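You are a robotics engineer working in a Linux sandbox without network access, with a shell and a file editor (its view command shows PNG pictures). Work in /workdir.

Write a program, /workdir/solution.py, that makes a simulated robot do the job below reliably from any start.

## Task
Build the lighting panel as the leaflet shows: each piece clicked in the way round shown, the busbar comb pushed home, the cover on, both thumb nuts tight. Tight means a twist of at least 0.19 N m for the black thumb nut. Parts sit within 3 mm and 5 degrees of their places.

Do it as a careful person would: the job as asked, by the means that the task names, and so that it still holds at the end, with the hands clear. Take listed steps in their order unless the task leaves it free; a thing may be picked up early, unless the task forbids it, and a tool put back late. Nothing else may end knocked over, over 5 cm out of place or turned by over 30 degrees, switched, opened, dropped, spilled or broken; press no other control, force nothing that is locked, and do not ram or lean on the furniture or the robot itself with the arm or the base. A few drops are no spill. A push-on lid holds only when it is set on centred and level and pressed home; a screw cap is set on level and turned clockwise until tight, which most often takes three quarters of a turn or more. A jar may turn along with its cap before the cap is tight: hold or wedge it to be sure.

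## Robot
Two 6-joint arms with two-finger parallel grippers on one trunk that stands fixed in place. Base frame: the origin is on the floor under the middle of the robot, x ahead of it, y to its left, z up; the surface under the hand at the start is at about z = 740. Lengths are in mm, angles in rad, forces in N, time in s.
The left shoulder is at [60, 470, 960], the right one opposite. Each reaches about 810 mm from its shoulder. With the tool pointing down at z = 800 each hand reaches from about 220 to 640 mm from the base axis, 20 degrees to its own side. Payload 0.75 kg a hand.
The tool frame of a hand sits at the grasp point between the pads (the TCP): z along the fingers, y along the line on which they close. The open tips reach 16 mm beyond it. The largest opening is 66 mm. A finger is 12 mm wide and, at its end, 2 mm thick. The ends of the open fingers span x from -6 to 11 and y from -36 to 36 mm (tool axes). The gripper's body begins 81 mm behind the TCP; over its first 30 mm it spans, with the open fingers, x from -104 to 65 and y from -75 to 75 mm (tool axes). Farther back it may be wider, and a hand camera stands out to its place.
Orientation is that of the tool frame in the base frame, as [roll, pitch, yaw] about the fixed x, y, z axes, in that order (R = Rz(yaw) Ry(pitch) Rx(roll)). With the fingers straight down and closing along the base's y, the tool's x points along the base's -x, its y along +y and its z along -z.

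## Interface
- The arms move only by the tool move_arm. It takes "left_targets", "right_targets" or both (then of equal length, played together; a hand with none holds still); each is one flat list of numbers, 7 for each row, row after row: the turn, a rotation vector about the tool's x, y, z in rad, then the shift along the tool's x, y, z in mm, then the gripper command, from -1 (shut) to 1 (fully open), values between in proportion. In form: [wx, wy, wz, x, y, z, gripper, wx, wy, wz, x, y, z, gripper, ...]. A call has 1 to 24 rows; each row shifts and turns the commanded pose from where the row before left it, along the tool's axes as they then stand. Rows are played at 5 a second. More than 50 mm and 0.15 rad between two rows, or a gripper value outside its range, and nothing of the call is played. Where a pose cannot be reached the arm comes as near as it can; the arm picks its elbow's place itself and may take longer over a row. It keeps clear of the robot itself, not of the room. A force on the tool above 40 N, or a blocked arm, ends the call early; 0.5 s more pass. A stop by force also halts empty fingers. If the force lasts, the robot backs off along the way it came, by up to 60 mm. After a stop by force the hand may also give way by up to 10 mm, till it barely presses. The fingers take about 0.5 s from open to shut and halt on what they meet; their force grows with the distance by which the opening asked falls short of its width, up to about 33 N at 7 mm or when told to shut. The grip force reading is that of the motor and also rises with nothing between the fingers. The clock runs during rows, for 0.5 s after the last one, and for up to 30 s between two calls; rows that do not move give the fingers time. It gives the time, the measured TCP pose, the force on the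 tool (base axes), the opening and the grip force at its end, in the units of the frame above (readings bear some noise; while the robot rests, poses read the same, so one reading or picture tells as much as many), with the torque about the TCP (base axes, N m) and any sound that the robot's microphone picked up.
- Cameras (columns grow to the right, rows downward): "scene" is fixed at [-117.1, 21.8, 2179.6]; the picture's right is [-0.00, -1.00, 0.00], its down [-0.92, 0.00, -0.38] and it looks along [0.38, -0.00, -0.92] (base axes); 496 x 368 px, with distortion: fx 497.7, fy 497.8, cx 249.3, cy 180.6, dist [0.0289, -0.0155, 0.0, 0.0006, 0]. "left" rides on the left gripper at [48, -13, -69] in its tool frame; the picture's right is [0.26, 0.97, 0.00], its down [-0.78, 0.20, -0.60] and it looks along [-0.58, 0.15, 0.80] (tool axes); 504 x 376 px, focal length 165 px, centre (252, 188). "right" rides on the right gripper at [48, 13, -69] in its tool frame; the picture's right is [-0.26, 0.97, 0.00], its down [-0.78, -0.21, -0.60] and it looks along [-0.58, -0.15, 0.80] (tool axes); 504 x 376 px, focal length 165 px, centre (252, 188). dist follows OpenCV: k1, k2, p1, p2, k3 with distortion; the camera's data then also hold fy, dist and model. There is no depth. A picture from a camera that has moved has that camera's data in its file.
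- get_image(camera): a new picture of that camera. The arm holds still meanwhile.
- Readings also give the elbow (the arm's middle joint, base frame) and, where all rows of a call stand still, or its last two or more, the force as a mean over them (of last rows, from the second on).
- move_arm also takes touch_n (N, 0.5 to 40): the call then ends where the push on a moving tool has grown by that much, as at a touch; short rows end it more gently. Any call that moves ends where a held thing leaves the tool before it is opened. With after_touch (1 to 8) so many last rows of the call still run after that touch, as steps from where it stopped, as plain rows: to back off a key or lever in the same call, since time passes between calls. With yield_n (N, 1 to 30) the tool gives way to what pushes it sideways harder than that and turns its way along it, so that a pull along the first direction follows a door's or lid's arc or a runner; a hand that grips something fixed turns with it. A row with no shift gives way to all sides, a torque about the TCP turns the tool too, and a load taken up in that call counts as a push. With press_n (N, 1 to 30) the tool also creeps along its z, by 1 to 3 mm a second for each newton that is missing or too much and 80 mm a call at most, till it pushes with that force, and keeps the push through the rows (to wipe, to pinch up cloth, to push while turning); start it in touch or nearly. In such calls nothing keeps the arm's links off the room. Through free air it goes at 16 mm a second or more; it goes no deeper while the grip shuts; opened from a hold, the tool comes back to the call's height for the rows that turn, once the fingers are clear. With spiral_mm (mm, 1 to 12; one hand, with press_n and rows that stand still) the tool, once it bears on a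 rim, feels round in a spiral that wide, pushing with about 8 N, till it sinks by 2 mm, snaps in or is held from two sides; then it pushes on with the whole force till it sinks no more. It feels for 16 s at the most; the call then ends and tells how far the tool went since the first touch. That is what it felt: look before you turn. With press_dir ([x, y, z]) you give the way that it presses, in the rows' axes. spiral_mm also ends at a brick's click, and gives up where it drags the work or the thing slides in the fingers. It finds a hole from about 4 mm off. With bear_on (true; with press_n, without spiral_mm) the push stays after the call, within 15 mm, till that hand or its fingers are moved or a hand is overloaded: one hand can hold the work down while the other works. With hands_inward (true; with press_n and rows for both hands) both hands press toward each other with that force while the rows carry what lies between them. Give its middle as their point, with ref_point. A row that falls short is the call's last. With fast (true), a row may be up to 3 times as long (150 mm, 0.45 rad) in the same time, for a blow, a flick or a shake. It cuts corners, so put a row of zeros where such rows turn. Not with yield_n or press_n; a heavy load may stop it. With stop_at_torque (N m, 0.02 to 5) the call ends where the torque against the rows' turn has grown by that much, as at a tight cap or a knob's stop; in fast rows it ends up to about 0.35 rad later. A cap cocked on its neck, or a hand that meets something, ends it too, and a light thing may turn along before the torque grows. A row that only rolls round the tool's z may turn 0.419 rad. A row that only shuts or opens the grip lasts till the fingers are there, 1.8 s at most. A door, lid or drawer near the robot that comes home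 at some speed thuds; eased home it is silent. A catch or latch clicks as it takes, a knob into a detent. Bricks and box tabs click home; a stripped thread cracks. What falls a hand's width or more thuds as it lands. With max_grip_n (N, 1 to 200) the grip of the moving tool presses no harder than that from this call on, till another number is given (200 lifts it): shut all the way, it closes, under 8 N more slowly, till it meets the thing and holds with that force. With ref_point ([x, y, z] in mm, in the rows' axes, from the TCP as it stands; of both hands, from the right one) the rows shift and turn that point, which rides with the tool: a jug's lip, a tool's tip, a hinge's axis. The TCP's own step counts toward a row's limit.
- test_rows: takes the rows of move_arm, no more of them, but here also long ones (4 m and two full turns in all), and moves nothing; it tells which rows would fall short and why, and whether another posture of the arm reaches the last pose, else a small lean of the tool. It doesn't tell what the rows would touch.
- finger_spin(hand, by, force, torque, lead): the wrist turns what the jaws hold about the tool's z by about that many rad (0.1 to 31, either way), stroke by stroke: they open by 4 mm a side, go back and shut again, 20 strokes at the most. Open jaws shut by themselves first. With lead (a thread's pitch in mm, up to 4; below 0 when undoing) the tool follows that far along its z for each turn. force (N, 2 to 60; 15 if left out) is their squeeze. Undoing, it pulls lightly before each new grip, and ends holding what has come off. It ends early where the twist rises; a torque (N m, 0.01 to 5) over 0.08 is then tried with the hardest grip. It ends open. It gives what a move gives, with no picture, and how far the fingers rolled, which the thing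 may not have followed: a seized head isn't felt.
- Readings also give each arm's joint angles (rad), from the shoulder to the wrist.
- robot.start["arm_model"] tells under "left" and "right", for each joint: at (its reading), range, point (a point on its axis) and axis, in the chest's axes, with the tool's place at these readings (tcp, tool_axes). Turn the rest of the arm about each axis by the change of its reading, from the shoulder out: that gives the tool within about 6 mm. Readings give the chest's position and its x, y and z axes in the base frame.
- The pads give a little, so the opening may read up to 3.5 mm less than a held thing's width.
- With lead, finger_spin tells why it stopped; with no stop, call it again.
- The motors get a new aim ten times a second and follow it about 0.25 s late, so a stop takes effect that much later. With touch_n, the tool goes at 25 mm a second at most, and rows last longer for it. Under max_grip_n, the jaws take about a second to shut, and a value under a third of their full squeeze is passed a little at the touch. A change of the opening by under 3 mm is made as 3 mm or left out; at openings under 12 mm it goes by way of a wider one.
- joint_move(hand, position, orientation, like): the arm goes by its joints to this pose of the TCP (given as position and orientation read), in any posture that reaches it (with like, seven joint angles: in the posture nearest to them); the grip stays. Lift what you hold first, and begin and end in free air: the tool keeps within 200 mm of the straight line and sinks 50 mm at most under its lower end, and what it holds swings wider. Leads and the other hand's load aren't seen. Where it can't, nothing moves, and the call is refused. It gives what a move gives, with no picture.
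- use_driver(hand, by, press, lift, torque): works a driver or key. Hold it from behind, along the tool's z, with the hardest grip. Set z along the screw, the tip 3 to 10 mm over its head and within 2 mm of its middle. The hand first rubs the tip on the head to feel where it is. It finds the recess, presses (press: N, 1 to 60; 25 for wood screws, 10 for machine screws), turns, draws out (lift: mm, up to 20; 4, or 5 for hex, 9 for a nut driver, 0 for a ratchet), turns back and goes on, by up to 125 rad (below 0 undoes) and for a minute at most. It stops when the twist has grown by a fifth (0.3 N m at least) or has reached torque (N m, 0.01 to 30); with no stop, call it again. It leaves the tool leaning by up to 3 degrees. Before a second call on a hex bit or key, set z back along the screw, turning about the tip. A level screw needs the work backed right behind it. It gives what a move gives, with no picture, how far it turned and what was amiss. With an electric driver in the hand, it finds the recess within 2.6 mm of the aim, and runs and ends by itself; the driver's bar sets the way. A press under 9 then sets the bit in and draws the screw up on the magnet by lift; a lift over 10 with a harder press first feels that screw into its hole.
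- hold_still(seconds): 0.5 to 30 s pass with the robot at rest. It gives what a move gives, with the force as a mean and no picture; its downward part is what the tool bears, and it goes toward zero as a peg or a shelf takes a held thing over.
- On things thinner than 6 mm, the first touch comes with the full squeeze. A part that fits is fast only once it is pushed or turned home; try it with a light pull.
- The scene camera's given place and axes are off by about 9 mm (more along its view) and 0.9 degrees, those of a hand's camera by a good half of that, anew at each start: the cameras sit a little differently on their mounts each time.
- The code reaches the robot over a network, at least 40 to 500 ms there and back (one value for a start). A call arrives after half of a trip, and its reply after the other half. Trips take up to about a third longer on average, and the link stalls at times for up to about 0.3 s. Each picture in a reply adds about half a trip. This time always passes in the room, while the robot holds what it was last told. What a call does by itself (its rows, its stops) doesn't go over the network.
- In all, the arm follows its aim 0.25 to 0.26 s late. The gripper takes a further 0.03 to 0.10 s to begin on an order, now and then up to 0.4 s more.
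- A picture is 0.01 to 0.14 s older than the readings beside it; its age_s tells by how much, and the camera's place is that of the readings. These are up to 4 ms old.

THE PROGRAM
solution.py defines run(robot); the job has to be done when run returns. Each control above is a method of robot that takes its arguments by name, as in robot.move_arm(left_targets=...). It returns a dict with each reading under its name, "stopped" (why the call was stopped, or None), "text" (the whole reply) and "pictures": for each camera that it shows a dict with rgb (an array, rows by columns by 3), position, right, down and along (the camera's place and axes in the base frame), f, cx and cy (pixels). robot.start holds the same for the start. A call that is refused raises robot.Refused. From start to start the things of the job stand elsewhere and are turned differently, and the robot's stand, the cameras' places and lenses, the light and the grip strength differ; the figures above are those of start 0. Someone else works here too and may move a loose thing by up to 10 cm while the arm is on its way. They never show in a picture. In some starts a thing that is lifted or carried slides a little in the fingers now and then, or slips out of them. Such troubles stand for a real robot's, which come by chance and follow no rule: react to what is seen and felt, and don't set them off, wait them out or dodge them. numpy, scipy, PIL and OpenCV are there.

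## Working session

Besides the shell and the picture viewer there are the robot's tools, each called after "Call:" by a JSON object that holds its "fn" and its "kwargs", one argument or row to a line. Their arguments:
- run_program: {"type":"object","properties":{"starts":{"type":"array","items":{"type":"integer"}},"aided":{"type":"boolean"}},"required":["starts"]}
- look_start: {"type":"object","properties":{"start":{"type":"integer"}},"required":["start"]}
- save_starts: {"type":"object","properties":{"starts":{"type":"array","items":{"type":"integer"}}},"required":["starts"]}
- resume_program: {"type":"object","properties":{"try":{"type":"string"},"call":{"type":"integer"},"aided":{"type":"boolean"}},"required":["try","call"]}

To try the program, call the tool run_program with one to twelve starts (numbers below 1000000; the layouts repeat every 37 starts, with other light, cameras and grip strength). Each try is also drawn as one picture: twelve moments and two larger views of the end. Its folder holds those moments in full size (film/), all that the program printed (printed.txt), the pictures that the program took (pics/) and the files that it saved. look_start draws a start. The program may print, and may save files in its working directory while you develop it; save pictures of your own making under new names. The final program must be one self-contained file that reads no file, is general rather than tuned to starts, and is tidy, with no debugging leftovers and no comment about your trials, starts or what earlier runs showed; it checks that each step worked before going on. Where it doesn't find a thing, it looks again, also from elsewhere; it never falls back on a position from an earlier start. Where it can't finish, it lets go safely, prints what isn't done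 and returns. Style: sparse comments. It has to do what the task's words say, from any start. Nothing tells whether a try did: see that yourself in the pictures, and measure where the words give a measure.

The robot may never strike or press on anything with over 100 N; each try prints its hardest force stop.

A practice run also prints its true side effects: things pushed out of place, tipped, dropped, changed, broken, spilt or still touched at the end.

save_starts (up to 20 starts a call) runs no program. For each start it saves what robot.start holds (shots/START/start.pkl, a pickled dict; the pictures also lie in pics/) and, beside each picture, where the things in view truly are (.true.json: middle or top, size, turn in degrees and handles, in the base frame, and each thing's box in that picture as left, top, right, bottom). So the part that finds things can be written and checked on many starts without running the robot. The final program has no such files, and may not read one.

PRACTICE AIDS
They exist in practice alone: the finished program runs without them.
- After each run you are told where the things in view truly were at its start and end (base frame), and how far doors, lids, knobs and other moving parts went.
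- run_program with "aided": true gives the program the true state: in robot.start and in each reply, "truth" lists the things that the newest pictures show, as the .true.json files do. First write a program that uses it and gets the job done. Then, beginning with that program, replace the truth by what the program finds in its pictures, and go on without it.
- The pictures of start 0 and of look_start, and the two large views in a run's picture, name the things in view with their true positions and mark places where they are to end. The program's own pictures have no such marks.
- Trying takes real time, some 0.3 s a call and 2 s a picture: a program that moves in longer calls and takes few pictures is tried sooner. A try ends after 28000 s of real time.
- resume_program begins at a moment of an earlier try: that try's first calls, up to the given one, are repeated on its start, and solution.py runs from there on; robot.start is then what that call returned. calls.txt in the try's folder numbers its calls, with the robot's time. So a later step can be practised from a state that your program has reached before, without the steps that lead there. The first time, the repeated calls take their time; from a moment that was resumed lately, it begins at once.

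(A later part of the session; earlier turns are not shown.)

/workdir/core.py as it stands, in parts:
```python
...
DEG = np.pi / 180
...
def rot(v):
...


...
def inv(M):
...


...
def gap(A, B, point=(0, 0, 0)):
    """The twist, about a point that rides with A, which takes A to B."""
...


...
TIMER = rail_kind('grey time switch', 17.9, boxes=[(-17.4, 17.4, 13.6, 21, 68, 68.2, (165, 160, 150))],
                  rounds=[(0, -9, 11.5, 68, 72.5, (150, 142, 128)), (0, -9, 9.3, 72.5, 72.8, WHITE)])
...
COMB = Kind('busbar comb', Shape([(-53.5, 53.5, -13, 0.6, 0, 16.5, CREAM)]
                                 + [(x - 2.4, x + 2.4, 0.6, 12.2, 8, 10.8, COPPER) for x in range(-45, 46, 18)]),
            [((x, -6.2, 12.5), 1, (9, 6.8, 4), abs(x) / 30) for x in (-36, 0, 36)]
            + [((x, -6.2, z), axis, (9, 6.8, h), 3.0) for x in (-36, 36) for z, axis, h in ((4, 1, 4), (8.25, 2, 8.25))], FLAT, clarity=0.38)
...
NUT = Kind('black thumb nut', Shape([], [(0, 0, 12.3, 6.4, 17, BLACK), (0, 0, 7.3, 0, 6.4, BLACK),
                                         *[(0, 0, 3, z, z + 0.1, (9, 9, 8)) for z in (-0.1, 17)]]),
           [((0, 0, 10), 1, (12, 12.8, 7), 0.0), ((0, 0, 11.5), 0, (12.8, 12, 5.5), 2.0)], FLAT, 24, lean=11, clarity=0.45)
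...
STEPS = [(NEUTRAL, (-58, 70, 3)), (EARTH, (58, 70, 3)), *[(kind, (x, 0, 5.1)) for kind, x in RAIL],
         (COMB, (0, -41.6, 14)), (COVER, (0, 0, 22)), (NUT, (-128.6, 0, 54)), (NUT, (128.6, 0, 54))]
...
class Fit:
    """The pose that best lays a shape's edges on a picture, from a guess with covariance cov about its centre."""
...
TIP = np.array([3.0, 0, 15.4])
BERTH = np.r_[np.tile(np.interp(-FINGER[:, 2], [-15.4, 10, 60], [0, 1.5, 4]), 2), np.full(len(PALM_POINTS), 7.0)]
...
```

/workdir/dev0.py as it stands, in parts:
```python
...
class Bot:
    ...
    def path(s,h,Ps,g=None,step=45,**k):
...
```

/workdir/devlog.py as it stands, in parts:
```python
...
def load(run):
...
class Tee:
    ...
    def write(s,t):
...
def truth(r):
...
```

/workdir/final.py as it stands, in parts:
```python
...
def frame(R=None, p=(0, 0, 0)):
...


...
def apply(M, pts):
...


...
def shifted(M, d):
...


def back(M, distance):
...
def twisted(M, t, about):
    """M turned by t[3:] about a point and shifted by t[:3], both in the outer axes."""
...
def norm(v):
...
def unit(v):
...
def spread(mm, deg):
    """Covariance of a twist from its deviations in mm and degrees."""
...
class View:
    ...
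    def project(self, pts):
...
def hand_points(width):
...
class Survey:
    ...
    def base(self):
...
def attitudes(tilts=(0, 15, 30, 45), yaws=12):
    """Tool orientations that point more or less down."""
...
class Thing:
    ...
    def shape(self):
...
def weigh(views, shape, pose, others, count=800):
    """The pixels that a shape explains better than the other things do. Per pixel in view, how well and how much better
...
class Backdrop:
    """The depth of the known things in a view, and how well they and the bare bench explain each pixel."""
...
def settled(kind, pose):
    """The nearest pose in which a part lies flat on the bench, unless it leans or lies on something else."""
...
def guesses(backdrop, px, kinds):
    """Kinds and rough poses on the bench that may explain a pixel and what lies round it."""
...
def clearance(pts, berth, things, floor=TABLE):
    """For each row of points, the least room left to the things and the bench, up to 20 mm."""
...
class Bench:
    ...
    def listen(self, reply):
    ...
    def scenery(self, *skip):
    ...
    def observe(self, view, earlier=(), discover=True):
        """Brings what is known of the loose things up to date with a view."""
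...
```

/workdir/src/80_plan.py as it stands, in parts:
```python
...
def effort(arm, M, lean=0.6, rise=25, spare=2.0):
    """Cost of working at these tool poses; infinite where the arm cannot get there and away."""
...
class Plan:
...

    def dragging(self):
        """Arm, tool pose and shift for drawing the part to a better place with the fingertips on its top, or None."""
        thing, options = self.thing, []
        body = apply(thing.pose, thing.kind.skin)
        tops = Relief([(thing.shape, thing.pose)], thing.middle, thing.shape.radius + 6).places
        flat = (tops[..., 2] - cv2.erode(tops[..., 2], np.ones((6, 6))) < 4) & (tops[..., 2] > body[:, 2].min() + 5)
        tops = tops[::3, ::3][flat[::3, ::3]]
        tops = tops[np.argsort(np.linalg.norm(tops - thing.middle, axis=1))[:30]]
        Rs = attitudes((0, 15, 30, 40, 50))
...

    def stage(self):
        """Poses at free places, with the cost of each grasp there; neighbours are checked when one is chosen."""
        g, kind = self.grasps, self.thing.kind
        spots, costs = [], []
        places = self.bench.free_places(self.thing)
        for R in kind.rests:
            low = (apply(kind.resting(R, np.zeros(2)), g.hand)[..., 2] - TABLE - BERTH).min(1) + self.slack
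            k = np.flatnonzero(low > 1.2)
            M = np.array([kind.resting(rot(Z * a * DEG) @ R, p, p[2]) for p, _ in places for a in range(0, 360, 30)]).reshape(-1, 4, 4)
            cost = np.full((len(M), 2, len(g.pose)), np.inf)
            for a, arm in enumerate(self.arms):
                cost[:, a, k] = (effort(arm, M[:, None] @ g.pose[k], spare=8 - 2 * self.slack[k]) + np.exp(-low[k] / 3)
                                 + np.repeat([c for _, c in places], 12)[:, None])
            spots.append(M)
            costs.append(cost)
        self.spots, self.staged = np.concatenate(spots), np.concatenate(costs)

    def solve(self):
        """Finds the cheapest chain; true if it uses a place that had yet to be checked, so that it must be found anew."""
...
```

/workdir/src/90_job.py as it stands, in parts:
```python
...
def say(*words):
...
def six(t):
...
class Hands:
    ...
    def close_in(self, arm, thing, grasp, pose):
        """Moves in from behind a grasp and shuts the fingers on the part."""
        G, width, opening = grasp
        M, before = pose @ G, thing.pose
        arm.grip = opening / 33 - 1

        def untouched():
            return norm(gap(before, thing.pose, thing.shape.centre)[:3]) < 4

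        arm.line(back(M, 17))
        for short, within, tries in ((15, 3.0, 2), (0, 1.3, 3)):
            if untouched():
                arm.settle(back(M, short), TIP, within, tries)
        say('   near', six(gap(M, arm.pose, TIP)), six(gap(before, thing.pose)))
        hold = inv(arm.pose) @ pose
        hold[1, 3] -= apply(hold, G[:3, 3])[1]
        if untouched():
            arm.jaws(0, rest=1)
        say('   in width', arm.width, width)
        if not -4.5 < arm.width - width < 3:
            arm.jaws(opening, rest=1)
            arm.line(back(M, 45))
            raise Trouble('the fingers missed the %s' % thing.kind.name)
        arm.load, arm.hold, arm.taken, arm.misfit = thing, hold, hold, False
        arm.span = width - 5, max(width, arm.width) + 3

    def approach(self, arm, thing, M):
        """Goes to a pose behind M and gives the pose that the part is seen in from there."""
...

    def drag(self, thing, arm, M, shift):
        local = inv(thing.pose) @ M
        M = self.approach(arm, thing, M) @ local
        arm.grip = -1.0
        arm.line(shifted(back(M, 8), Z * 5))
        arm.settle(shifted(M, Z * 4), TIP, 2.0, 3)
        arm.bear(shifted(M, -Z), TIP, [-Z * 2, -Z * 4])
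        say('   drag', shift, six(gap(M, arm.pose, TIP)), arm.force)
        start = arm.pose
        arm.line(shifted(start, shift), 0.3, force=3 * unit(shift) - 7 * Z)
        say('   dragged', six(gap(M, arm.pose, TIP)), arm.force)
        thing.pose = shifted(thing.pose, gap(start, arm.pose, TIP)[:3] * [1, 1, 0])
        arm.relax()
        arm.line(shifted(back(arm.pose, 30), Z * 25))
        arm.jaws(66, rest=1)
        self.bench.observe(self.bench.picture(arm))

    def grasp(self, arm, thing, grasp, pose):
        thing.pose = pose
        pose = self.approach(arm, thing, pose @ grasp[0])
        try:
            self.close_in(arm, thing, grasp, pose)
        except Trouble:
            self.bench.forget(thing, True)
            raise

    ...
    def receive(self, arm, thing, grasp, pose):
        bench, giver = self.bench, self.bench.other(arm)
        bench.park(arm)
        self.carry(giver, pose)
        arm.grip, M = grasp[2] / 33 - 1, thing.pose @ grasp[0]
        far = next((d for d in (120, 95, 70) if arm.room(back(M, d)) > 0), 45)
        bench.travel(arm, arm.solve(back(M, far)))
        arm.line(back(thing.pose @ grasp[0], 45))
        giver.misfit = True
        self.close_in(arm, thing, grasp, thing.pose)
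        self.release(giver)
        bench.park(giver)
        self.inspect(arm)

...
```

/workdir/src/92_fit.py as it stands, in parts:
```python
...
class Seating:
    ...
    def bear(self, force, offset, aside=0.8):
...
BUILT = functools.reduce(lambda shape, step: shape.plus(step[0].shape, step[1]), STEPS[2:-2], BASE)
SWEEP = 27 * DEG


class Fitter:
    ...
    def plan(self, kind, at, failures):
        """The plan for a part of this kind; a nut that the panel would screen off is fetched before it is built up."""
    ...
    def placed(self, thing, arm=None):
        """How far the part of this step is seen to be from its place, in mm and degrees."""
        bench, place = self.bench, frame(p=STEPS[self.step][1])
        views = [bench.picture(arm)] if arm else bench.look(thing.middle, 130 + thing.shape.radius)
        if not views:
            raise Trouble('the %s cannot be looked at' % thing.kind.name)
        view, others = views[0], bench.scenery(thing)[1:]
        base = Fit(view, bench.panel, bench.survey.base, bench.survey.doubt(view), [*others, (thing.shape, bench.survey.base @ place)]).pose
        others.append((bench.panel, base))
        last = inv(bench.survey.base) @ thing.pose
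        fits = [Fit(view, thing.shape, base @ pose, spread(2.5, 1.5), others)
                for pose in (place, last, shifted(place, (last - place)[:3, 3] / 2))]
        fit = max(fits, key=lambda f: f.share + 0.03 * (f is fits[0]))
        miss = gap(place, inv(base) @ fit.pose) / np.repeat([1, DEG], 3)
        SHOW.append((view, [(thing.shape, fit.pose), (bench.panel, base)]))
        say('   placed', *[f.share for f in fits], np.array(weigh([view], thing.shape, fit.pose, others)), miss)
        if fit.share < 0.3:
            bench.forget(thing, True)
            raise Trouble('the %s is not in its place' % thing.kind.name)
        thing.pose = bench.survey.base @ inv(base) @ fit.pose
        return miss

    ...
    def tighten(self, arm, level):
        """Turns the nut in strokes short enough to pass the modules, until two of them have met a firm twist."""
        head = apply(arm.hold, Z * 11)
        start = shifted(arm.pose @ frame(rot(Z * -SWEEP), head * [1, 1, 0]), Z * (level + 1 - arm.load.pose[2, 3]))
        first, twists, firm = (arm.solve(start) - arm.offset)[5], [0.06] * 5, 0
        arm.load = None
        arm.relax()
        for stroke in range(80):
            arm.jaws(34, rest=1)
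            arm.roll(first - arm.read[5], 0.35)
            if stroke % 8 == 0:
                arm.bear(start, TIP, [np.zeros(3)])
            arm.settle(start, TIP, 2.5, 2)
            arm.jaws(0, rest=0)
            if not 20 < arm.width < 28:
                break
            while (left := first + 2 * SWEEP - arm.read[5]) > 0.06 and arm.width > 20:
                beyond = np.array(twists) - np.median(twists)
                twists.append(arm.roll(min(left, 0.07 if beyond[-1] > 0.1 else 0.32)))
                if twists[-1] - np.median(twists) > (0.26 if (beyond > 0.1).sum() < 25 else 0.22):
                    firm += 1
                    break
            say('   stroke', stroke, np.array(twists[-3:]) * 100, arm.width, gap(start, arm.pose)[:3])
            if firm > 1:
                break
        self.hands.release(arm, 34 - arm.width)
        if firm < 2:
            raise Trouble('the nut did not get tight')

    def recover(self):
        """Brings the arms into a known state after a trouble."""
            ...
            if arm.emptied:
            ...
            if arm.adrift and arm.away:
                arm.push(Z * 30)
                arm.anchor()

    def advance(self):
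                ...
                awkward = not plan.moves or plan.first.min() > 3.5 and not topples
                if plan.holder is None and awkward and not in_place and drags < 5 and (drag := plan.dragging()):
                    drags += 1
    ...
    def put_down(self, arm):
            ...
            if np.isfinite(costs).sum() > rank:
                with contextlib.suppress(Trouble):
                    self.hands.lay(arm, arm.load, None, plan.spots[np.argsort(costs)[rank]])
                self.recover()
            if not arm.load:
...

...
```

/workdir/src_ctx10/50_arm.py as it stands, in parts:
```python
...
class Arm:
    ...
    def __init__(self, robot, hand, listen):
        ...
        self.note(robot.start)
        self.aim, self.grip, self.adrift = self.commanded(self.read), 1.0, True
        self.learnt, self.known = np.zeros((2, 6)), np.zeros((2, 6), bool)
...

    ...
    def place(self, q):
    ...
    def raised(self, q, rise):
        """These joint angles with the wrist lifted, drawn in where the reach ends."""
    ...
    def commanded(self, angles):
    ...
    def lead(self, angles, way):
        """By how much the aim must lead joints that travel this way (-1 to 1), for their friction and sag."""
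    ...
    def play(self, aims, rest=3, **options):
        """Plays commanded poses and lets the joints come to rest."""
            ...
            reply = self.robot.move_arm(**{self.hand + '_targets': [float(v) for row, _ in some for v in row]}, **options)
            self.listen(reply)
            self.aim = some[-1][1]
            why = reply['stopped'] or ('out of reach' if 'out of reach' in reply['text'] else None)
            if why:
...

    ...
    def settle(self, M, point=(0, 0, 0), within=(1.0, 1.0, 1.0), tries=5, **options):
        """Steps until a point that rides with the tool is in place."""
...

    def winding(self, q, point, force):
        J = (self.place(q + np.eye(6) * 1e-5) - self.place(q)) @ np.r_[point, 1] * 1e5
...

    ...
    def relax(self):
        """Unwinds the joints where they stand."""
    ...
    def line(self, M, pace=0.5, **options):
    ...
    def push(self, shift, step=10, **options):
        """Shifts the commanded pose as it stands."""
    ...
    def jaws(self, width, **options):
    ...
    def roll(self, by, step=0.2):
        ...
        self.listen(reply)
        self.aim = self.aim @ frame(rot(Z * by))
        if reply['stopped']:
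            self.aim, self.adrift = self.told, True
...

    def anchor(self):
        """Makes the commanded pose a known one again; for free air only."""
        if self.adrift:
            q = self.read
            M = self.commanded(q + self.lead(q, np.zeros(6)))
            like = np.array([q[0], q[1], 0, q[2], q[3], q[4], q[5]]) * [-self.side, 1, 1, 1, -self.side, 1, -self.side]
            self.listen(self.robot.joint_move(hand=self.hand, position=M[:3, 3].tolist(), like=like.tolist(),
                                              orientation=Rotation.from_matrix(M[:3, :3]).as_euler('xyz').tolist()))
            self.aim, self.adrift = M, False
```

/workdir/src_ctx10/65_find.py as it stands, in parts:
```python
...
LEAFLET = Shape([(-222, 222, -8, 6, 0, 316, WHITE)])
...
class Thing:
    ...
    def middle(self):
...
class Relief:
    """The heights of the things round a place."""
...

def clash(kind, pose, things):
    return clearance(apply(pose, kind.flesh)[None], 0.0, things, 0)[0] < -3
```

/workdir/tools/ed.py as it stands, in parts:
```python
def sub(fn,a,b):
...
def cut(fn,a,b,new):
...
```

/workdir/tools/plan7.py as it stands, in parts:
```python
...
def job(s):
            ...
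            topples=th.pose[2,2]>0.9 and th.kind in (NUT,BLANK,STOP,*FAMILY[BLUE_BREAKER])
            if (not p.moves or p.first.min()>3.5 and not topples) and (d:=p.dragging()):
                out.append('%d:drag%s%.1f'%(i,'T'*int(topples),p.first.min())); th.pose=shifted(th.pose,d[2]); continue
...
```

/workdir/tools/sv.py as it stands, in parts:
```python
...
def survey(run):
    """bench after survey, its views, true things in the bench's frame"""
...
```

View /workdir/v/a.png

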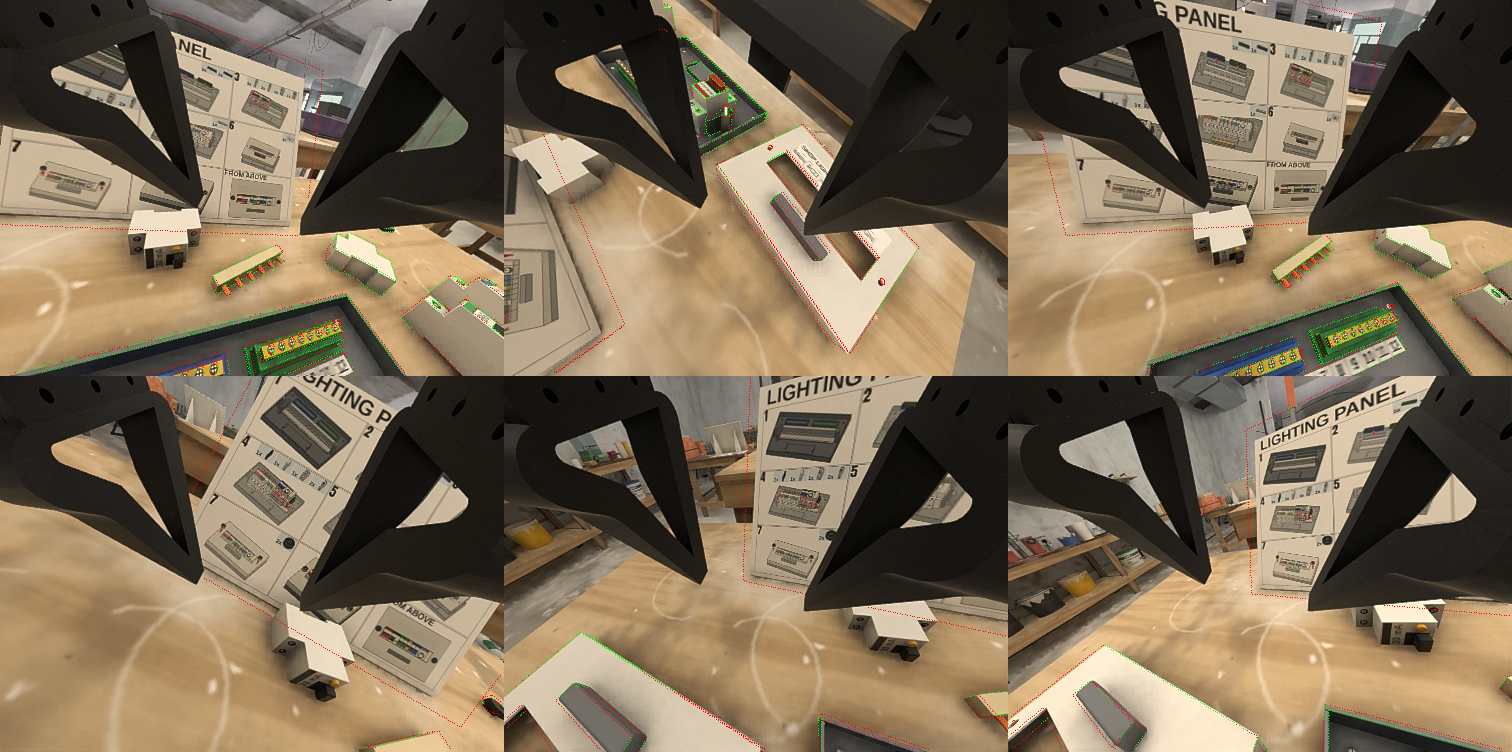

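```bash
cd /workdir/tools && export OMP_NUM_THREADS=1 OPENBLAS_NUM_THREADS=1; cat > lost6b.py <<'E'
from replay import *
import pickle,copy
b,V=pickle.load(open('/tmp/lost6.pkl','rb'))
K={k.name:k for k,_ in STEPS}
for t in b.loose: t.kind=K[t.kind.name]
b.fitted=[K[k.name] for k in b.fitted]
c=load('050_start6'); print([ (x['name'],x['centre'],x['yaw'],x['tilt'],x.get('size')) for x in truth(c[0][2]) if 'eafl' in x['name']], apply(b.survey.base@b.leaflet,[[0,0,0],[0,0,150]]))
for i,v in V:
    bd=Backdrop(v,b.scenery()); px=v.project(np.array([[640,193,770.]]))[0][0]
    for kind,pose in guesses(bd,px,[TIMER]):
        others=b.scenery()
        fit=Fit(v,kind.shape,pose,spread((5,5,1),(.3,.3,7)),others); p=settled(kind,fit.pose); w=weigh([v],kind.shape,fit.pose,others)
        print(i,apply(p,kind.shape.centre).round(),'%.2f'%fit.share,np.round(w,2),clearance(apply(p,kind.flesh)[None],0.0,others,0).round(1))
    n=len(b.loose); b.observe(v); print('  found',len(b.loose)-n); b.loose=b.loose[:n]
E
python lost6b.py
```

```text
[] [[665.97 176.52 740.  ]
 [737.4  168.22 871.64]]
495 [636. 187. 758.] 0.65 [1045.81    0.62    0.3     0.99] [-6.6]
495 [648. 178. 758.] 0.40 [633.34   0.56   0.21   0.98] [-6.9]
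  found 0
517 [622. 200. 776.] 0.09 [566.95   0.51   0.17   0.7 ] [-3.8]
517 [636. 188. 758.] 0.63 [1838.47    0.84    0.44    0.93] [-6.7]
517 [642. 184. 758.] 0.24 [1493.84    0.76    0.36    0.88] [-6.9]
  found 0
534 [636. 187. 758.] 0.68 [1132.66    0.73    0.42    1.  ] [-6.9]
534 [642. 192. 758.] 0.31 [827.9    0.63   0.31   0.99] [-6.9]
  found 0
604 [642. 184. 758.] 0.29 [1243.09    0.62    0.24    0.97] [-6.8]
604 [635. 188. 758.] 0.59 [1717.14    0.71    0.34    1.  ] [-6.7]
  found 0
676 [627. 204. 776.] 0.13 [87.28  0.33  0.02  0.71] [-5.4]
676 [640. 216. 776.] 0.13 [297.97   0.43   0.14   0.52] [-6.6]
676 [644. 182. 758.] 0.33 [1120.84    0.6     0.33    0.71] [-6.8]
676 [649. 182. 758.] 0.19 [1028.27    0.58    0.31    0.72] [-7.]
  found 0
680 [637. 189. 776.] 0.31 [112.15   0.31   0.04   0.54] [-5.9]
680 [637. 189. 776.] 0.31 [112.15   0.31   0.04   0.54] [-5.9]
680 [647. 190. 758.] 0.28 [549.08   0.43   0.2    0.59] [-6.8]
680 [645. 184. 758.] 0.25 [133.48   0.35   0.04   0.64] [-7.]
  found 0
```

```bash
cd /workdir && cat > /tmp/e1.py <<'E'
import sys; sys.path.insert(0,'/workdir/tools')
from ed import *
A='src/50_arm.py'
sub(A,"self.aim, self.grip, self.adrift = self.commanded(self.read), 1.0, True","self.aim, self.grip, self.adrift, self.played = self.commanded(self.read), 1.0, True, 0")
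sub(A,"""            self.listen(reply)
            self.aim = some[-1][1]
""","""            self.listen(reply)
            self.aim, self.played = some[-1][1], self.played + sum(any(row[:6]) for row, _ in some)
""")
sub(A,"        self.aim = self.aim @ frame(rot(Z * by))\n","        self.aim, self.played = self.aim @ frame(rot(Z * by)), self.played + n\n")
sub(A,'''    def winding(self''','''    def square(self, M, point):
        """Turns the tool about one of its points to the attitude of M, if it has strayed from that."""
        turn = gap(self.pose, M) * np.repeat([0, 1], 3)
        if norm(turn) > 1.5 * DEG:
            self.play([twisted(self.aim, turn, apply(self.aim, point))], rest=1)

    def winding(self''')
s=open(A).read(); i=s.index("    def anchor(self):")
s=s[:i]+'''    def anchor(self):
        """Makes the commanded pose, which strays a little with each row, a known one again; for free air only."""
        if self.adrift or self.played > 100 and not self.load:
            q = self.raised(self.q, 3) - self.offset
            M = self.commanded(q + self.lead(q, np.zeros(6)))
            like = np.array([q[0], q[1], 0, q[2], q[3], q[4], q[5]]) * [-self.side, 1, 1, 1, -self.side, 1, -self.side]
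            with contextlib.suppress(self.robot.Refused):
                self.listen(self.robot.joint_move(hand=self.hand, position=M[:3, 3].tolist(), like=like.tolist(),
                                                  orientation=Rotation.from_matrix(M[:3, :3]).as_euler('xyz').tolist()))
                self.aim, self.adrift, self.played = M, False, 0


'''
open(A,'w').write(s)

F='src/65_find.py'
sub(F,'''def clash(kind, pose, things):
''','''def clash(kind, pose, things):
    """Whether a part would lie within other things; the leaflet's place is known only roughly."""
    things = [(shape, at @ frame(p=Y * 25 * (shape is LEAFLET))) for shape, at in things]
''')

J='src/90_job.py'
sub(J,'''        arm.line(back(M, 17))
        for short, within, tries in ((15, 3.0, 2), (0, 1.3, 3)):
            if untouched():
                arm.settle(back(M, short), TIP, within, tries)
''','''        depths = np.arange(15, 61, 3)
        fingers = np.array([apply(back(G, depth), hand_points(width - 8)) for depth in depths])
        entry = depths[(clearance(fingers, 0.0, [(thing.shape, np.eye(4))], -1e3) > 0).argmax()]
        arm.line(back(M, entry + 2))
        for short, within in {entry: 2.5, 15: 2.5, 0: 1.3}.items():
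            if untouched():
                arm.settle(back(M, short), TIP, within, 3)
''')
sub(J,"say('   near', six","say('   near', entry, six")
sub(J,'''        if untouched():
            arm.jaws(0, rest=1)
''','''        if untouched() and norm(gap(M, arm.pose, TIP)[:3]) < 7:
            arm.jaws(0, rest=1)
''')
sub(J,"            arm.line(back(M, 45))\n","            arm.line(back(M, entry + 30))\n")
sub(J,'''        arm.line(back(thing.pose @ grasp[0], 45))
''','')
sub(J,'''        pose = self.approach(arm, thing, pose @ grasp[0])
        try:
            self.close_in(arm, thing, grasp, pose)
''','''        seen = self.approach(arm, thing, pose @ grasp[0])
        level = thing.kind is NUT and abs(pose[2, 2]) > 0.999
        try:
            self.close_in(arm, thing, grasp, frame((pose if level else seen)[:3, :3], seen[:3, 3]))
''')
cut(J,"    def drag(self, thing","        say('   dragged'",'''    def drag(self, thing, arm, M, shift, hooked):
        local = inv(thing.pose) @ M
        M = self.approach(arm, thing, M) @ local
        arm.grip = -1.0
        arm.line(shifted(back(M, 8), Z * (22 if hooked else 5)))
        arm.settle(shifted(M, Z * 4), TIP, 2.0, 3)
        if not hooked:
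            arm.bear(shifted(M, -Z), TIP, [-Z * 2, -Z * 4])
        say('   drag', hooked, shift, six(gap(M, arm.pose, TIP)), arm.force)
        start = arm.pose
        arm.line(shifted(start, shift), 0.3, force=unit(shift) if hooked else 3 * unit(shift) - 7 * Z)
''')
sub(J,'''        thing.pose = shifted(thing.pose, gap(start, arm.pose, TIP)[:3] * [1, 1, 0])
        arm.relax()
        arm.line(shifted(back(arm.pose, 30), Z * 25))
''','''        slack = 5 * hooked * unit(shift)
        thing.pose = shifted(thing.pose, gap(start, arm.pose, TIP)[:3] * [1, 1, 0] - slack)
        arm.relax()
        arm.line(shifted(back(arm.pose, 30), Z * 25 - 2 * slack))
''')

P='src/80_plan.py'
cut(P,"    def dragging(self):","    def stage(self):",'''    def dragging(self, ways):
        """Arm, tool pose and shift for drawing the part to a better place, and the first of these ways that will do:
        true for the fingertips behind the part, false for on its top."""
        thing, options = self.thing, []
        body = apply(thing.pose, thing.kind.skin)
        for a, far in itertools.product(np.arange(0, 360, 30) * DEG, (25, 50, 80, 120)):
            shift = far * np.array([np.cos(a), np.sin(a), 0])
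            room = clearance(body + np.linspace(0, 1, 2 + far // 8)[:, None, None] * shift, 0.0, self.things, 0)
            reach = min(norm((thing.middle + shift - arm.root)[:2]) for arm in self.arms)
            inside = self.bench.within(thing.middle + shift) > min(self.bench.within(thing.middle), 20)
            if inside and room.min() > min(room[0] - 0.5, 3):
                taking = min(self.taking(shifted(thing.pose, shift), 3)[0].min(), 6)
                options.append((taking + max(reach - 600, 0) / 25 - room[-1] / 8 + far / 60, shift))
        options.sort(key=lambda option: option[0])
        tops = Relief([(thing.shape, thing.pose)], thing.middle, thing.shape.radius + 6).places
        flat = (tops[..., 2] - cv2.erode(tops[..., 2], np.ones((6, 6))) < 4) & (tops[..., 2] > body[:, 2].min() + 5)
        tops = tops[::3, ::3][flat[::3, ::3]]
        tops = tops[np.argsort(np.linalg.norm(tops - thing.middle, axis=1))[:30]]
        foot, lengths = np.r_[thing.middle[:2], body[:, 2].min() + 1], np.arange(8, thing.shape.radius + 30, 3)
        for (_, shift), hooked in itertools.product(options[:8], ways):
            best = self.drawing(foot - np.outer(lengths, unit(shift)) if hooked else tops, shift, 2.5 if hooked else 0.5)
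            if best:
                return *best, shift, hooked
        return None

    def drawing(self, spots, shift, berth):
        """The arm and tool pose that best draw the shut fingertips from one of these spots by a shift."""
        thing, Rs, found = self.thing, attitudes((0, 15, 30, 40, 50)), []
        toes = np.array([R @ TIP - Z * 5 * abs(R[2, 0]) for R in Rs])
        M = np.array([frame(R, spot - toe) for spot in spots for R, toe in zip(Rs, toes)]).reshape(-1, 4, 4)
        ends = M + np.outer(np.r_[shift, 0], [0, 0, 0, 1])
        off = np.repeat(np.linalg.norm((spots - thing.middle)[:, :2], axis=1), len(Rs))
        for arm in self.arms:
            cost = effort(arm, M) + effort(arm, ends) + off / 10 + 2 * np.abs(M[:, 2, 1])
            for k in np.argsort(cost)[:min(1500, np.isfinite(cost).sum())]:
                hand = apply(shifted(M[k], Z * 3), hand_points(0))
                if (clearance(hand[None], BERTH, [(thing.shape, thing.pose)], -1e3)[0] > berth
                        and clearance(hand + np.linspace(0, 1, 7)[:, None, None] * shift, BERTH, self.things).min() > 2):
                    found.append((cost[k], arm, M[k]))
                    break
        return found and min(found, key=lambda option: option[0])[1:]

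''')

T='src/92_fit.py'
sub(T,"drags < 5 and (drag := plan.dragging()):","drags < 6 and (drag := plan.dragging(WAYS[drags % 2])):")
sub(T,"SWEEP = 27 * DEG\n","SWEEP = 27 * DEG\nWAYS = (True, False), (False, True)\n")
sub(T,"base @ pose, spread(2.5, 1.5), others)","base @ pose, spread((2.5, 2.5, 0.5 if thing.kind is COMB else 2.5), 1.5), others)")
sub(T,'''            if stroke % 8 == 0:
                arm.bear(start, TIP, [np.zeros(3)])
            arm.settle(start, TIP, 2.5, 2)
            arm.jaws(0, rest=0)
            if not 20 < arm.width < 28:
                break
            while (left := first + 2 * SWEEP - arm.read[5]) > 0.06 and arm.width > 20:
''','''            arm.square(start, TIP)
            arm.settle(start, TIP, 2.5, 4)
            arm.jaws(0, rest=0)
            misses = 0 if 20 < arm.width < 28 else misses + 1
            while (left := first + 2 * SWEEP - arm.read[5]) > 0.06 and 20 < arm.width < 28:
''')
sub(T,"first, twists, firm = (arm.solve(start) - arm.offset)[5], [0.06] * 5, 0","first, twists, firm, misses = (arm.solve(start) - arm.offset)[5], [0.06] * 5, 0, 0")
sub(T,"            if firm > 1:\n","            if firm > 1 or misses > 2:\n")
sub(T,"gap(start, arm.pose)[:3])","gap(start, arm.pose)[:3], (arm.pose[:3, 2] - start[:3, 2]) / DEG)")
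sub(T,'''                arm.push(Z * 30)
''','''                with contextlib.suppress(Trouble):
                    arm.push(gap(arm.pose, arm.place(arm.raised(arm.q, 30)))[:3])
''')
E
python /tmp/e1.py && ./build.sh && sed -i 's/p.dragging())/p.dragging((True,False)))/; s/drag%s%.1f.%(i,.T.\*int(topples)/drag%s%.1f'"'"'%(i,'"'"'T'"'"'*int(topples)+'"'"'H'"'"'*d[3]/' tools/plan7.py && grep -n "dragg" -A1 tools/plan7.py && cd tools && export OMP_NUM_THREADS=1 OPENBLAS_NUM_THREADS=1 && python lost6b.py | grep found; nproc; timeout 550 python plan7.py
```

```text
12:            if (not p.moves or p.first.min()>3.5 and not topples) and (d:=p.dragging((True,False))):
13-                out.append('%d:drag%s%.1f'%(i,'T'*int(topples)+'H'*d[3],p.first.min())); th.pose=shifted(th.pose,d[2]); continue
  found 0
  found 1
  found 1
  found 1
  found 1
  found 0
1
0 [475  75]  13s
1 [425 125]  14s
3 [425 125] 1:dragHinf 9:draginf 6s
2 [425 125] 0:dragHinf 8s
4 [425  75]  6s
5 [475  75] 10:dragHinf 8s
6 [425 125]  6s
7 [425  25] 0:dragHinf 4s
8 [475  75] 9:draginf 6s
10 [475  75] 2:dragHinf 2:hard0.3/13.9 6s
9 [425  25]  17s
12 [425 175] 1:dragHinf 2:hard0.3/13.8 6s
13 [475  75]  5s
14 [375 -25]  14s
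15 [425 125]  4s
11 [425 225]  38s
16 [425 -75] 11:draginf 8s
17 [425 125]  6s
18 [475  75] 11:draginf 5s
19 [425  75] 0:early1.2 7s
20 [425  25]  5s
21 [425 125] 0:early1.1 8s
23 [425 225] 2:draginf 7s
24 [425 125]  5s
25 [425 125] 2:draginf 4s
26 [425  75] 1:dragHinf 5s
27 [425 125] 9:dragHinf 11s
22 [ 425 -175] 0:dragHinf 12:hard2.2/17.5 41s
29 [475 175] 0:early2.5 0:dragHinf 13:dragHinf 9s
30 [425  75]  7s
31 [425 175]  6s
28 [425 175]  34s
32 [375  75]  29s
33 [425 125] 2:hard2.0/16.2 26s
34 [425 125] 0:draginf 21s
35 [425 125] 10:dragHinf 18s
36 [375 -25] 1:dragHinf 16s
```

```bash
cd /workdir && cp tools/driver.py solution.py && cp core.py core_051.py
```

```text
(no output)
```

Call:
{"fn": "run_program", "kwargs": {
  "starts": [3,6,13,7,10,26,27,35],
  "aided": true
}}

```text
start 3: the program ran to its end; ended at 2427 s after 1327 calls; force stops 0; side effects: none; picture: runs/051_start3/film.png
truly, at the start (base frame, mm): busbar comb middle [261.0, 43.0, 748.0], turned 89.0 degrees; white panel cover middle [411.0, 541.0, 766.0], turned 6.0 degrees; blue neutral bar middle [320.0, 327.0, 748.0], turned -60.0 degrees; green earth bar middle [707.0, 422.0, 748.0], turned -88.0 degrees; red main switch middle [572.0, -200.0, 758.0], turned 112.0 degrees; black earth leakage trip middle [520.0, -374.0, 758.0], turned 28.0 degrees; green breaker middle [435.0, -131.0, 778.0], turned -88.0 degrees; green breaker middle [420.0, -78.0, 778.0], turned -106.0 degrees; yellow breaker middle [338.0, -249.0, 778.0], turned -77.0 degrees; blue breaker middle [320.0, -150.0, 778.0], turned -100.0 degrees; blue breaker middle [422.0, -181.0, 778.0], turned -73.0 degrees; grey time switch middle [603.0, -18.0, 758.0], turned 1.0 degrees; white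 blanking piece middle [707.0, -284.0, 749.0], turned -36.0 degrees; black end stop middle [323.0, -71.0, 745.0], turned 26.0 degrees; black thumb nut middle [533.0, -102.0, 748.0], turned 122.0 degrees; black thumb nut middle [437.0, -253.0, 748.0], turned 153.0 degrees
truly, at the end (base frame, mm): white panel cover middle [425.0, 124.0, 790.0], turned -90.0 degrees; red main switch middle [425.0, 215.0, 784.0], turned -90.0 degrees; black earth leakage trip middle [425.0, 179.0, 784.0], turned -90.0 degrees; green breaker middle [425.0, 134.0, 784.0], turned -90.0 degrees; green breaker middle [425.0, 152.0, 784.0], turned -90.0 degrees; yellow breaker middle [425.0, 116.0, 784.0], turned -90.0 degrees; blue breaker middle [425.0, 98.0, 784.0], turned -90.0 degrees; blue breaker middle [425.0, 80.0, 784.0], turned -90.0 degrees; grey time switch middle [425.0, 53.0, 782.0], turned -90.0 degrees; white blanking piece middle [425.0, 26.0, 779.0], turned -90.0 degrees; black thumb nut middle [425.0, -4.0, 802.0], turned 132.0 degrees; black thumb nut middle [425.0, 254.0, 802.0], turned -74.0 degrees
step 16 call 1327 cpu 100 wall 1310 MB 463

start 6: the program ran to its end; ended at 2829 s after 1381 calls; force stops 0; side effects: none; picture: runs/051_start6/film.png
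truly, at the start (base frame, mm): busbar comb middle [580.0, 85.0, 748.0], turned 110.0 degrees; white panel cover middle [411.0, 467.0, 766.0], turned 83.0 degrees; blue neutral bar middle [583.0, 395.0, 748.0], turned -31.0 degrees; green earth bar middle [690.0, 445.0, 748.0], turned -154.0 degrees; red main switch middle [479.0, -265.0, 778.0], turned -79.0 degrees; black earth leakage trip middle [455.0, -366.0, 758.0], turned -81.0 degrees; green breaker middle [340.0, -194.0, 778.0], turned -85.0 degrees; green breaker middle [450.0, -114.0, 778.0], turned -85.0 degrees; yellow breaker middle [312.0, -254.0, 778.0], turned -93.0 degrees; blue breaker middle [351.0, -103.0, 778.0], turned -97.0 degrees; blue breaker middle [463.0, -200.0, 778.0], turned -106.0 degrees; grey time switch middle [572.0, -99.0, 758.0], turned -53.0 degrees; white blanking piece middle [265.0, -333.0, 749.0], turned 67.0 degrees; black end stop middle [663.0, -304.0, 745.0], turned 84.0 degrees; black thumb nut middle [369.0, -325.0, 748.0], turned -138.0 degrees; black thumb nut middle [695.0, -171.0, 748.0], turned -137.0 degrees
truly, at the end (base frame, mm): white panel cover middle [424.0, 125.0, 790.0], turned -90.0 degrees; red main switch middle [425.0, 215.0, 784.0], turned -90.0 degrees; black earth leakage trip middle [425.0, 179.0, 784.0], turned -90.0 degrees; green breaker middle [425.0, 134.0, 784.0], turned -90.0 degrees; green breaker middle [425.0, 152.0, 784.0], turned -90.0 degrees; yellow breaker middle [425.0, 116.0, 784.0], turned -90.0 degrees; blue breaker middle [425.0, 98.0, 784.0], turned -90.0 degrees; blue breaker middle [425.0, 80.0, 784.0], turned -90.0 degrees; grey time switch middle [425.0, 53.0, 782.0], turned -90.0 degrees; white blanking piece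 middle [425.0, 26.0, 779.0], turned -90.0 degrees; black thumb nut middle [425.0, 254.0, 802.0], turned -170.0 degrees; black thumb nut middle [425.0, -4.0, 802.0], turned 104.0 degrees
Setback: the green earth bar is not as it was.
Setback: the green earth bar is not as it was.
Setback: the busbar comb is not as it was.
Setback: the busbar comb is not as it was.
Setback: the white panel cover slipped.
step 16 call 1381 cpu 125 wall 1472 MB 466

start 13: the program ran to its end; ended at 2613 s after 1367 calls; force stops 0; side effects: none; picture: runs/051_start13/film.png
truly, at the start (base frame, mm): busbar comb middle [304.0, 46.0, 748.0], turned 22.0 degrees; white panel cover middle [439.0, 395.0, 766.0], turned -101.0 degrees; blue neutral bar middle [637.0, 154.0, 748.0], turned -77.0 degrees; green earth bar middle [633.0, 320.0, 748.0], turned -26.0 degrees; red main switch middle [623.0, -89.0, 758.0], turned 83.0 degrees; black earth leakage trip middle [365.0, -125.0, 758.0], turned -54.0 degrees; green breaker middle [375.0, -266.0, 778.0], turned -80.0 degrees; green breaker middle [477.0, -163.0, 778.0], turned -93.0 degrees; yellow breaker middle [347.0, -307.0, 778.0], turned -92.0 degrees; blue breaker middle [400.0, -202.0, 778.0], turned -87.0 degrees; blue breaker middle [485.0, -295.0, 778.0], turned -80.0 degrees; grey time switch middle [593.0, -197.0, 758.0], turned -92.0 degrees; white blanking piece middle [721.0, -305.0, 749.0], turned -44.0 degrees; black end stop middle [406.0, -432.0, 745.0], turned 14.0 degrees; black thumb nut middle [421.0, -352.0, 748.0], turned -33.0 degrees; black thumb nut middle [513.0, -247.0, 748.0], turned 111.0 degrees
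truly, at the end (base frame, mm): white panel cover middle [475.0, 76.0, 790.0], turned -90.0 degrees; red main switch middle [475.0, 165.0, 784.0], turned -90.0 degrees; black earth leakage trip middle [475.0, 129.0, 784.0], turned -90.0 degrees; green breaker middle [475.0, 84.0, 784.0], turned -90.0 degrees; green breaker middle [475.0, 102.0, 784.0], turned -90.0 degrees; yellow breaker middle [475.0, 66.0, 784.0], turned -90.0 degrees; blue breaker middle [475.0, 30.0, 784.0], turned -90.0 degrees; blue breaker middle [475.0, 48.0, 784.0], turned -90.0 degrees; grey time switch middle [475.0, 3.0, 782.0], turned -90.0 degrees; white blanking piece middle [475.0, -24.0, 779.0], turned -90.0 degrees; black thumb nut middle [475.0, -54.0, 802.0], turned -102.0 degrees; black thumb nut middle [475.0, 204.0, 802.0], turned -37.0 degrees
Setback: the green earth bar is not held as was thought.
Setback: the green earth bar is not held as was thought.
step 16 call 1367 cpu 134 wall 1422 MB 461

start 7: the program ran to its end; ended at 2407 s after 1234 calls; force stops 0; side effects: none; picture: runs/051_start7/film.png
truly, at the start (base frame, mm): busbar comb middle [274.0, 94.0, 748.0], turned -100.0 degrees; white panel cover middle [381.0, 429.0, 766.0], turned -101.0 degrees; blue neutral bar middle [612.0, 94.0, 748.0], turned 84.0 degrees; green earth bar middle [583.0, 235.0, 748.0], turned -26.0 degrees; red main switch middle [701.0, -463.0, 758.0], turned -39.0 degrees; black earth leakage trip middle [669.0, -269.0, 758.0], turned -132.0 degrees; green breaker middle [315.0, -307.0, 778.0], turned -85.0 degrees; green breaker middle [544.0, -197.0, 778.0], turned -70.0 degrees; yellow breaker middle [400.0, -380.0, 778.0], turned -79.0 degrees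; blue breaker middle [301.0, -260.0, 778.0], turned -100.0 degrees; blue breaker middle [484.0, -283.0, 778.0], turned -117.0 degrees; grey time switch middle [334.0, -178.0, 758.0], turned -12.0 degrees; white blanking piece middle [498.0, -374.0, 749.0], turned 8.0 degrees; black end stop middle [583.0, -59.0, 745.0], turned -146.0 degrees; black thumb nut middle [603.0, -430.0, 748.0], turned -83.0 degrees; black thumb nut middle [287.0, -416.0, 748.0], turned 49.0 degrees
truly, at the end (base frame, mm): white panel cover middle [425.0, 25.0, 790.0], turned -90.0 degrees; red main switch middle [425.0, 115.0, 784.0], turned -90.0 degrees; black earth leakage trip middle [425.0, 79.0, 784.0], turned -90.0 degrees; green breaker middle [425.0, 34.0, 784.0], turned -90.0 degrees; green breaker middle [425.0, 52.0, 784.0], turned -90.0 degrees; yellow breaker middle [425.0, 16.0, 784.0], turned -90.0 degrees; blue breaker middle [425.0, -20.0, 784.0], turned -90.0 degrees; blue breaker middle [425.0, -2.0, 784.0], turned -90.0 degrees; grey time switch middle [425.0, -47.0, 782.0], turned -90.0 degrees; white blanking piece middle [425.0, -74.0, 779.0], turned -90.0 degrees; black thumb nut middle [425.0, 154.0, 802.0], turned 154.0 degrees; black thumb nut middle [425.0, -104.0, 802.0], turned -16.0 degrees
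Setback: the red main switch is not as it was.
Setback: the yellow breaker is not held as was thought.
Setback: the busbar comb is not as it was.
Setback: the black thumb nut slipped.
step 16 call 1234 cpu 104 wall 1313 MB 462

start 10: the program ran to its end; ended at 2312 s after 1363 calls; force stops 0; side effects: none; picture: runs/051_start10/film.png
truly, at the start (base frame, mm): busbar comb middle [326.0, 42.0, 748.0], turned 94.0 degrees; white panel cover middle [411.0, 410.0, 766.0], turned -104.0 degrees; blue neutral bar middle [612.0, 252.0, 748.0], turned -67.0 degrees; green earth bar middle [644.0, 382.0, 748.0], turned -81.0 degrees; red main switch middle [492.0, -153.0, 758.0], turned 103.0 degrees; black earth leakage trip middle [666.0, -293.0, 758.0], turned 168.0 degrees; green breaker middle [376.0, -245.0, 778.0], turned -97.0 degrees; green breaker middle [496.0, -107.0, 778.0], turned -85.0 degrees; yellow breaker middle [464.0, -318.0, 778.0], turned -57.0 degrees; blue breaker middle [350.0, -171.0, 778.0], turned -79.0 degrees; blue breaker middle [484.0, -234.0, 778.0], turned -83.0 degrees; grey time switch middle [662.0, -124.0, 758.0], turned -77.0 degrees; white blanking piece middle [445.0, -428.0, 749.0], turned 1.0 degrees; black end stop middle [344.0, -334.0, 745.0], turned -174.0 degrees; black thumb nut middle [311.0, -413.0, 748.0], turned 125.0 degrees; black thumb nut middle [582.0, -234.0, 748.0], turned 139.0 degrees
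truly, at the end (base frame, mm): white panel cover middle [475.0, 75.0, 790.0], turned -90.0 degrees; red main switch middle [475.0, 165.0, 784.0], turned -90.0 degrees; black earth leakage trip middle [475.0, 129.0, 784.0], turned -90.0 degrees; green breaker middle [475.0, 84.0, 784.0], turned -90.0 degrees; green breaker middle [475.0, 102.0, 784.0], turned -90.0 degrees; yellow breaker middle [475.0, 66.0, 784.0], turned -90.0 degrees; blue breaker middle [475.0, 30.0, 784.0], turned -90.0 degrees; blue breaker middle [475.0, 48.0, 784.0], turned -90.0 degrees; grey time switch middle [475.0, 3.0, 782.0], turned -90.0 degrees; white blanking piece middle [475.0, -24.0, 779.0], turned -90.0 degrees; black thumb nut middle [475.0, 204.0, 802.0], turned 45.0 degrees; black thumb nut middle [475.0, -54.0, 802.0], turned -48.0 degrees
Setback: the green breaker is not as it was.
Setback: the grey time switch is not as it was.
step 16 call 1363 cpu 150 wall 1305 MB 466

start 26: the program ran to its end; ended at 2110 s after 1274 calls; force stops 0; side effects: none; picture: runs/051_start26/film.png
truly, at the start (base frame, mm): busbar comb middle [255.0, 103.0, 748.0], turned -76.0 degrees; white panel cover middle [405.0, 446.0, 766.0], turned -115.0 degrees; blue neutral bar middle [577.0, 175.0, 748.0], turned 114.0 degrees; green earth bar middle [682.0, 351.0, 748.0], turned 46.0 degrees; red main switch middle [408.0, -412.0, 758.0], turned 161.0 degrees; black earth leakage trip middle [309.0, -113.0, 758.0], turned 106.0 degrees; green breaker middle [307.0, -250.0, 778.0], turned -96.0 degrees; green breaker middle [497.0, -127.0, 778.0], turned -75.0 degrees; yellow breaker middle [288.0, -338.0, 778.0], turned -108.0 degrees; blue breaker middle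 [409.0, -201.0, 778.0], turned -75.0 degrees; blue breaker middle [553.0, -192.0, 778.0], turned -103.0 degrees; grey time switch middle [621.0, -296.0, 758.0], turned -94.0 degrees; white blanking piece middle [522.0, -466.0, 749.0], turned -69.0 degrees; black end stop middle [541.0, -324.0, 745.0], turned -5.0 degrees; black thumb nut middle [447.0, -256.0, 748.0], turned 64.0 degrees; black thumb nut middle [391.0, -257.0, 748.0], turned 9.0 degrees
truly, at the end (base frame, mm): white panel cover middle [425.0, 75.0, 790.0], turned -90.0 degrees; red main switch middle [425.0, 165.0, 784.0], turned -90.0 degrees; black earth leakage trip middle [425.0, 129.0, 784.0], turned -90.0 degrees; green breaker middle [425.0, 84.0, 784.0], turned -90.0 degrees; green breaker middle [425.0, 102.0, 784.0], turned -90.0 degrees; yellow breaker middle [425.0, 66.0, 784.0], turned -90.0 degrees; blue breaker middle [425.0, 30.0, 784.0], turned -90.0 degrees; blue breaker middle [425.0, 48.0, 784.0], turned -90.0 degrees; grey time switch middle [425.0, 3.0, 782.0], turned -90.0 degrees; white blanking piece middle [425.0, -24.0, 779.0], turned -90.0 degrees; black thumb nut middle [425.0, 204.0, 802.0], turned -13.0 degrees; black thumb nut middle [425.0, -54.0, 802.0], turned 168.0 degrees
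Setback: the blue neutral bar slipped.
step 16 call 1274 cpu 111 wall 1220 MB 464

start 27: the program ran to its end; ended at 2041 s after 1263 calls; force stops 0; side effects: none; picture: runs/051_start27/film.png
truly, at the start (base frame, mm): busbar comb middle [264.0, 187.0, 748.0], turned 89.0 degrees; white panel cover middle [394.0, 450.0, 766.0], turned -97.0 degrees; blue neutral bar middle [570.0, 433.0, 748.0], turned 158.0 degrees; green earth bar middle [643.0, 505.0, 748.0], turned -6.0 degrees; red main switch middle [700.0, -274.0, 758.0], turned -38.0 degrees; black earth leakage trip middle [281.0, 66.0, 758.0], turned 77.0 degrees; green breaker middle [291.0, -81.0, 778.0], turned -119.0 degrees; green breaker middle [491.0, -82.0, 778.0], turned -88.0 degrees; yellow breaker middle [399.0, -255.0, 778.0], turned -104.0 degrees; blue breaker middle [321.0, -199.0, 778.0], turned -107.0 degrees; blue breaker middle [563.0, -165.0, 778.0], turned -64.0 degrees; grey time switch middle [587.0, 44.0, 758.0], turned 81.0 degrees; white blanking piece middle [450.0, -339.0, 749.0], turned 118.0 degrees; black end stop middle [563.0, 186.0, 745.0], turned 152.0 degrees; black thumb nut middle [488.0, -235.0, 748.0], turned 78.0 degrees; black thumb nut middle [416.0, -50.0, 748.0], turned -13.0 degrees
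truly, at the end (base frame, mm): white panel cover middle [425.0, 125.0, 790.0], turned -90.0 degrees; red main switch middle [425.0, 215.0, 784.0], turned -90.0 degrees; black earth leakage trip middle [425.0, 179.0, 784.0], turned -90.0 degrees; green breaker middle [425.0, 152.0, 784.0], turned -90.0 degrees; green breaker middle [425.0, 134.0, 784.0], turned -90.0 degrees; yellow breaker middle [425.0, 116.0, 784.0], turned -90.0 degrees; blue breaker middle [425.0, 98.0, 784.0], turned -90.0 degrees; blue breaker middle [425.0, 80.0, 784.0], turned -90.0 degrees; grey time switch middle [425.0, 53.0, 782.0], turned -90.0 degrees; white blanking piece middle [425.0, 26.0, 779.0], turned -90.0 degrees; black thumb nut middle [425.0, 254.0, 802.0], turned 19.0 degrees; black thumb nut middle [425.0, -4.0, 802.0], turned -60.0 degrees
Setback: the busbar comb is not as it was.
Setback: the left arm was stopped: stopped in row 4 (left hand): the held thing left the tool; the commanded pose is now the measured one.
step 16 call 1263 cpu 119 wall 1228 MB 446

start 35: the program ran to its end; ended at 4178 s after 1803 calls; force stops 0; side effects: none; picture: runs/051_start35/film.png
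truly, at the start (base frame, mm): busbar comb middle [287.0, 109.0, 748.0], turned -102.0 degrees; white panel cover middle [428.0, 470.0, 766.0], turned -97.0 degrees; blue neutral bar middle [584.0, 283.0, 748.0], turned -179.0 degrees; green earth bar middle [601.0, 435.0, 748.0], turned 98.0 degrees; red main switch middle [656.0, -321.0, 758.0], turned -141.0 degrees; black earth leakage trip middle [484.0, -278.0, 758.0], turned -72.0 degrees; green breaker middle [325.0, -196.0, 778.0], turned -85.0 degrees; green breaker middle [498.0, -95.0, 778.0], turned -115.0 degrees; yellow breaker middle [348.0, -271.0, 778.0], turned -101.0 degrees; blue breaker middle [388.0, -88.0, 778.0], turned -93.0 degrees; blue breaker middle [398.0, -152.0, 778.0], turned -96.0 degrees; grey time switch middle [650.0, -120.0, 758.0], turned 95.0 degrees; white blanking piece middle [590.0, 146.0, 749.0], turned 58.0 degrees; black end stop middle [245.0, -175.0, 745.0], turned 166.0 degrees; black thumb nut middle [616.0, -20.0, 748.0], turned -65.0 degrees; black thumb nut middle [450.0, -369.0, 748.0], turned 54.0 degrees
truly, at the end (base frame, mm): white panel cover middle [425.0, 125.0, 790.0], turned -90.0 degrees; red main switch middle [425.0, 215.0, 784.0], turned -90.0 degrees; black earth leakage trip middle [425.0, 179.0, 784.0], turned -90.0 degrees; green breaker middle [425.0, 152.0, 784.0], turned -90.0 degrees; green breaker middle [425.0, 134.0, 784.0], turned -90.0 degrees; yellow breaker middle [425.0, 116.0, 784.0], turned -90.0 degrees; blue breaker middle [425.0, 98.0, 784.0], turned -90.0 degrees; blue breaker middle [425.0, 80.0, 784.0], turned -90.0 degrees; grey time switch middle [425.0, 53.0, 782.0], turned -90.0 degrees; white blanking piece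 middle [425.0, 26.0, 780.0], turned 90.0 degrees; black thumb nut middle [425.0, -4.0, 806.0], turned 135.0 degrees; black thumb nut middle [425.0, 254.0, 802.0], turned -168.0 degrees
Setback: the fingers missed the white blanking piece.
Setback: the white blanking piece is not as it was.
Setback: the white blanking piece is not as it was.
Setback: the white blanking piece is not as it was.
Setback: the white blanking piece is not as it was.
Setback: the white blanking piece is not as it was.
Setback: the white blanking piece is not as it was.
Setback: the white blanking piece is not as it was.
Setback: the white blanking piece is not as it was.
Setback: the white blanking piece is not as it was.
Setback: the white blanking piece is not as it was.
Setback: the white blanking piece is not held as was thought.
Setback: the fingers missed the white blanking piece.
Setback: the white blanking piece is not as it was.
Setback: the white blanking piece is not held as was thought.
Setback: the busbar comb is not as it was.
Setback: the nut did not get tight.
Setback: the black thumb nut slipped.
step 16 call 1803 cpu 568 wall 2268 MB 600
```

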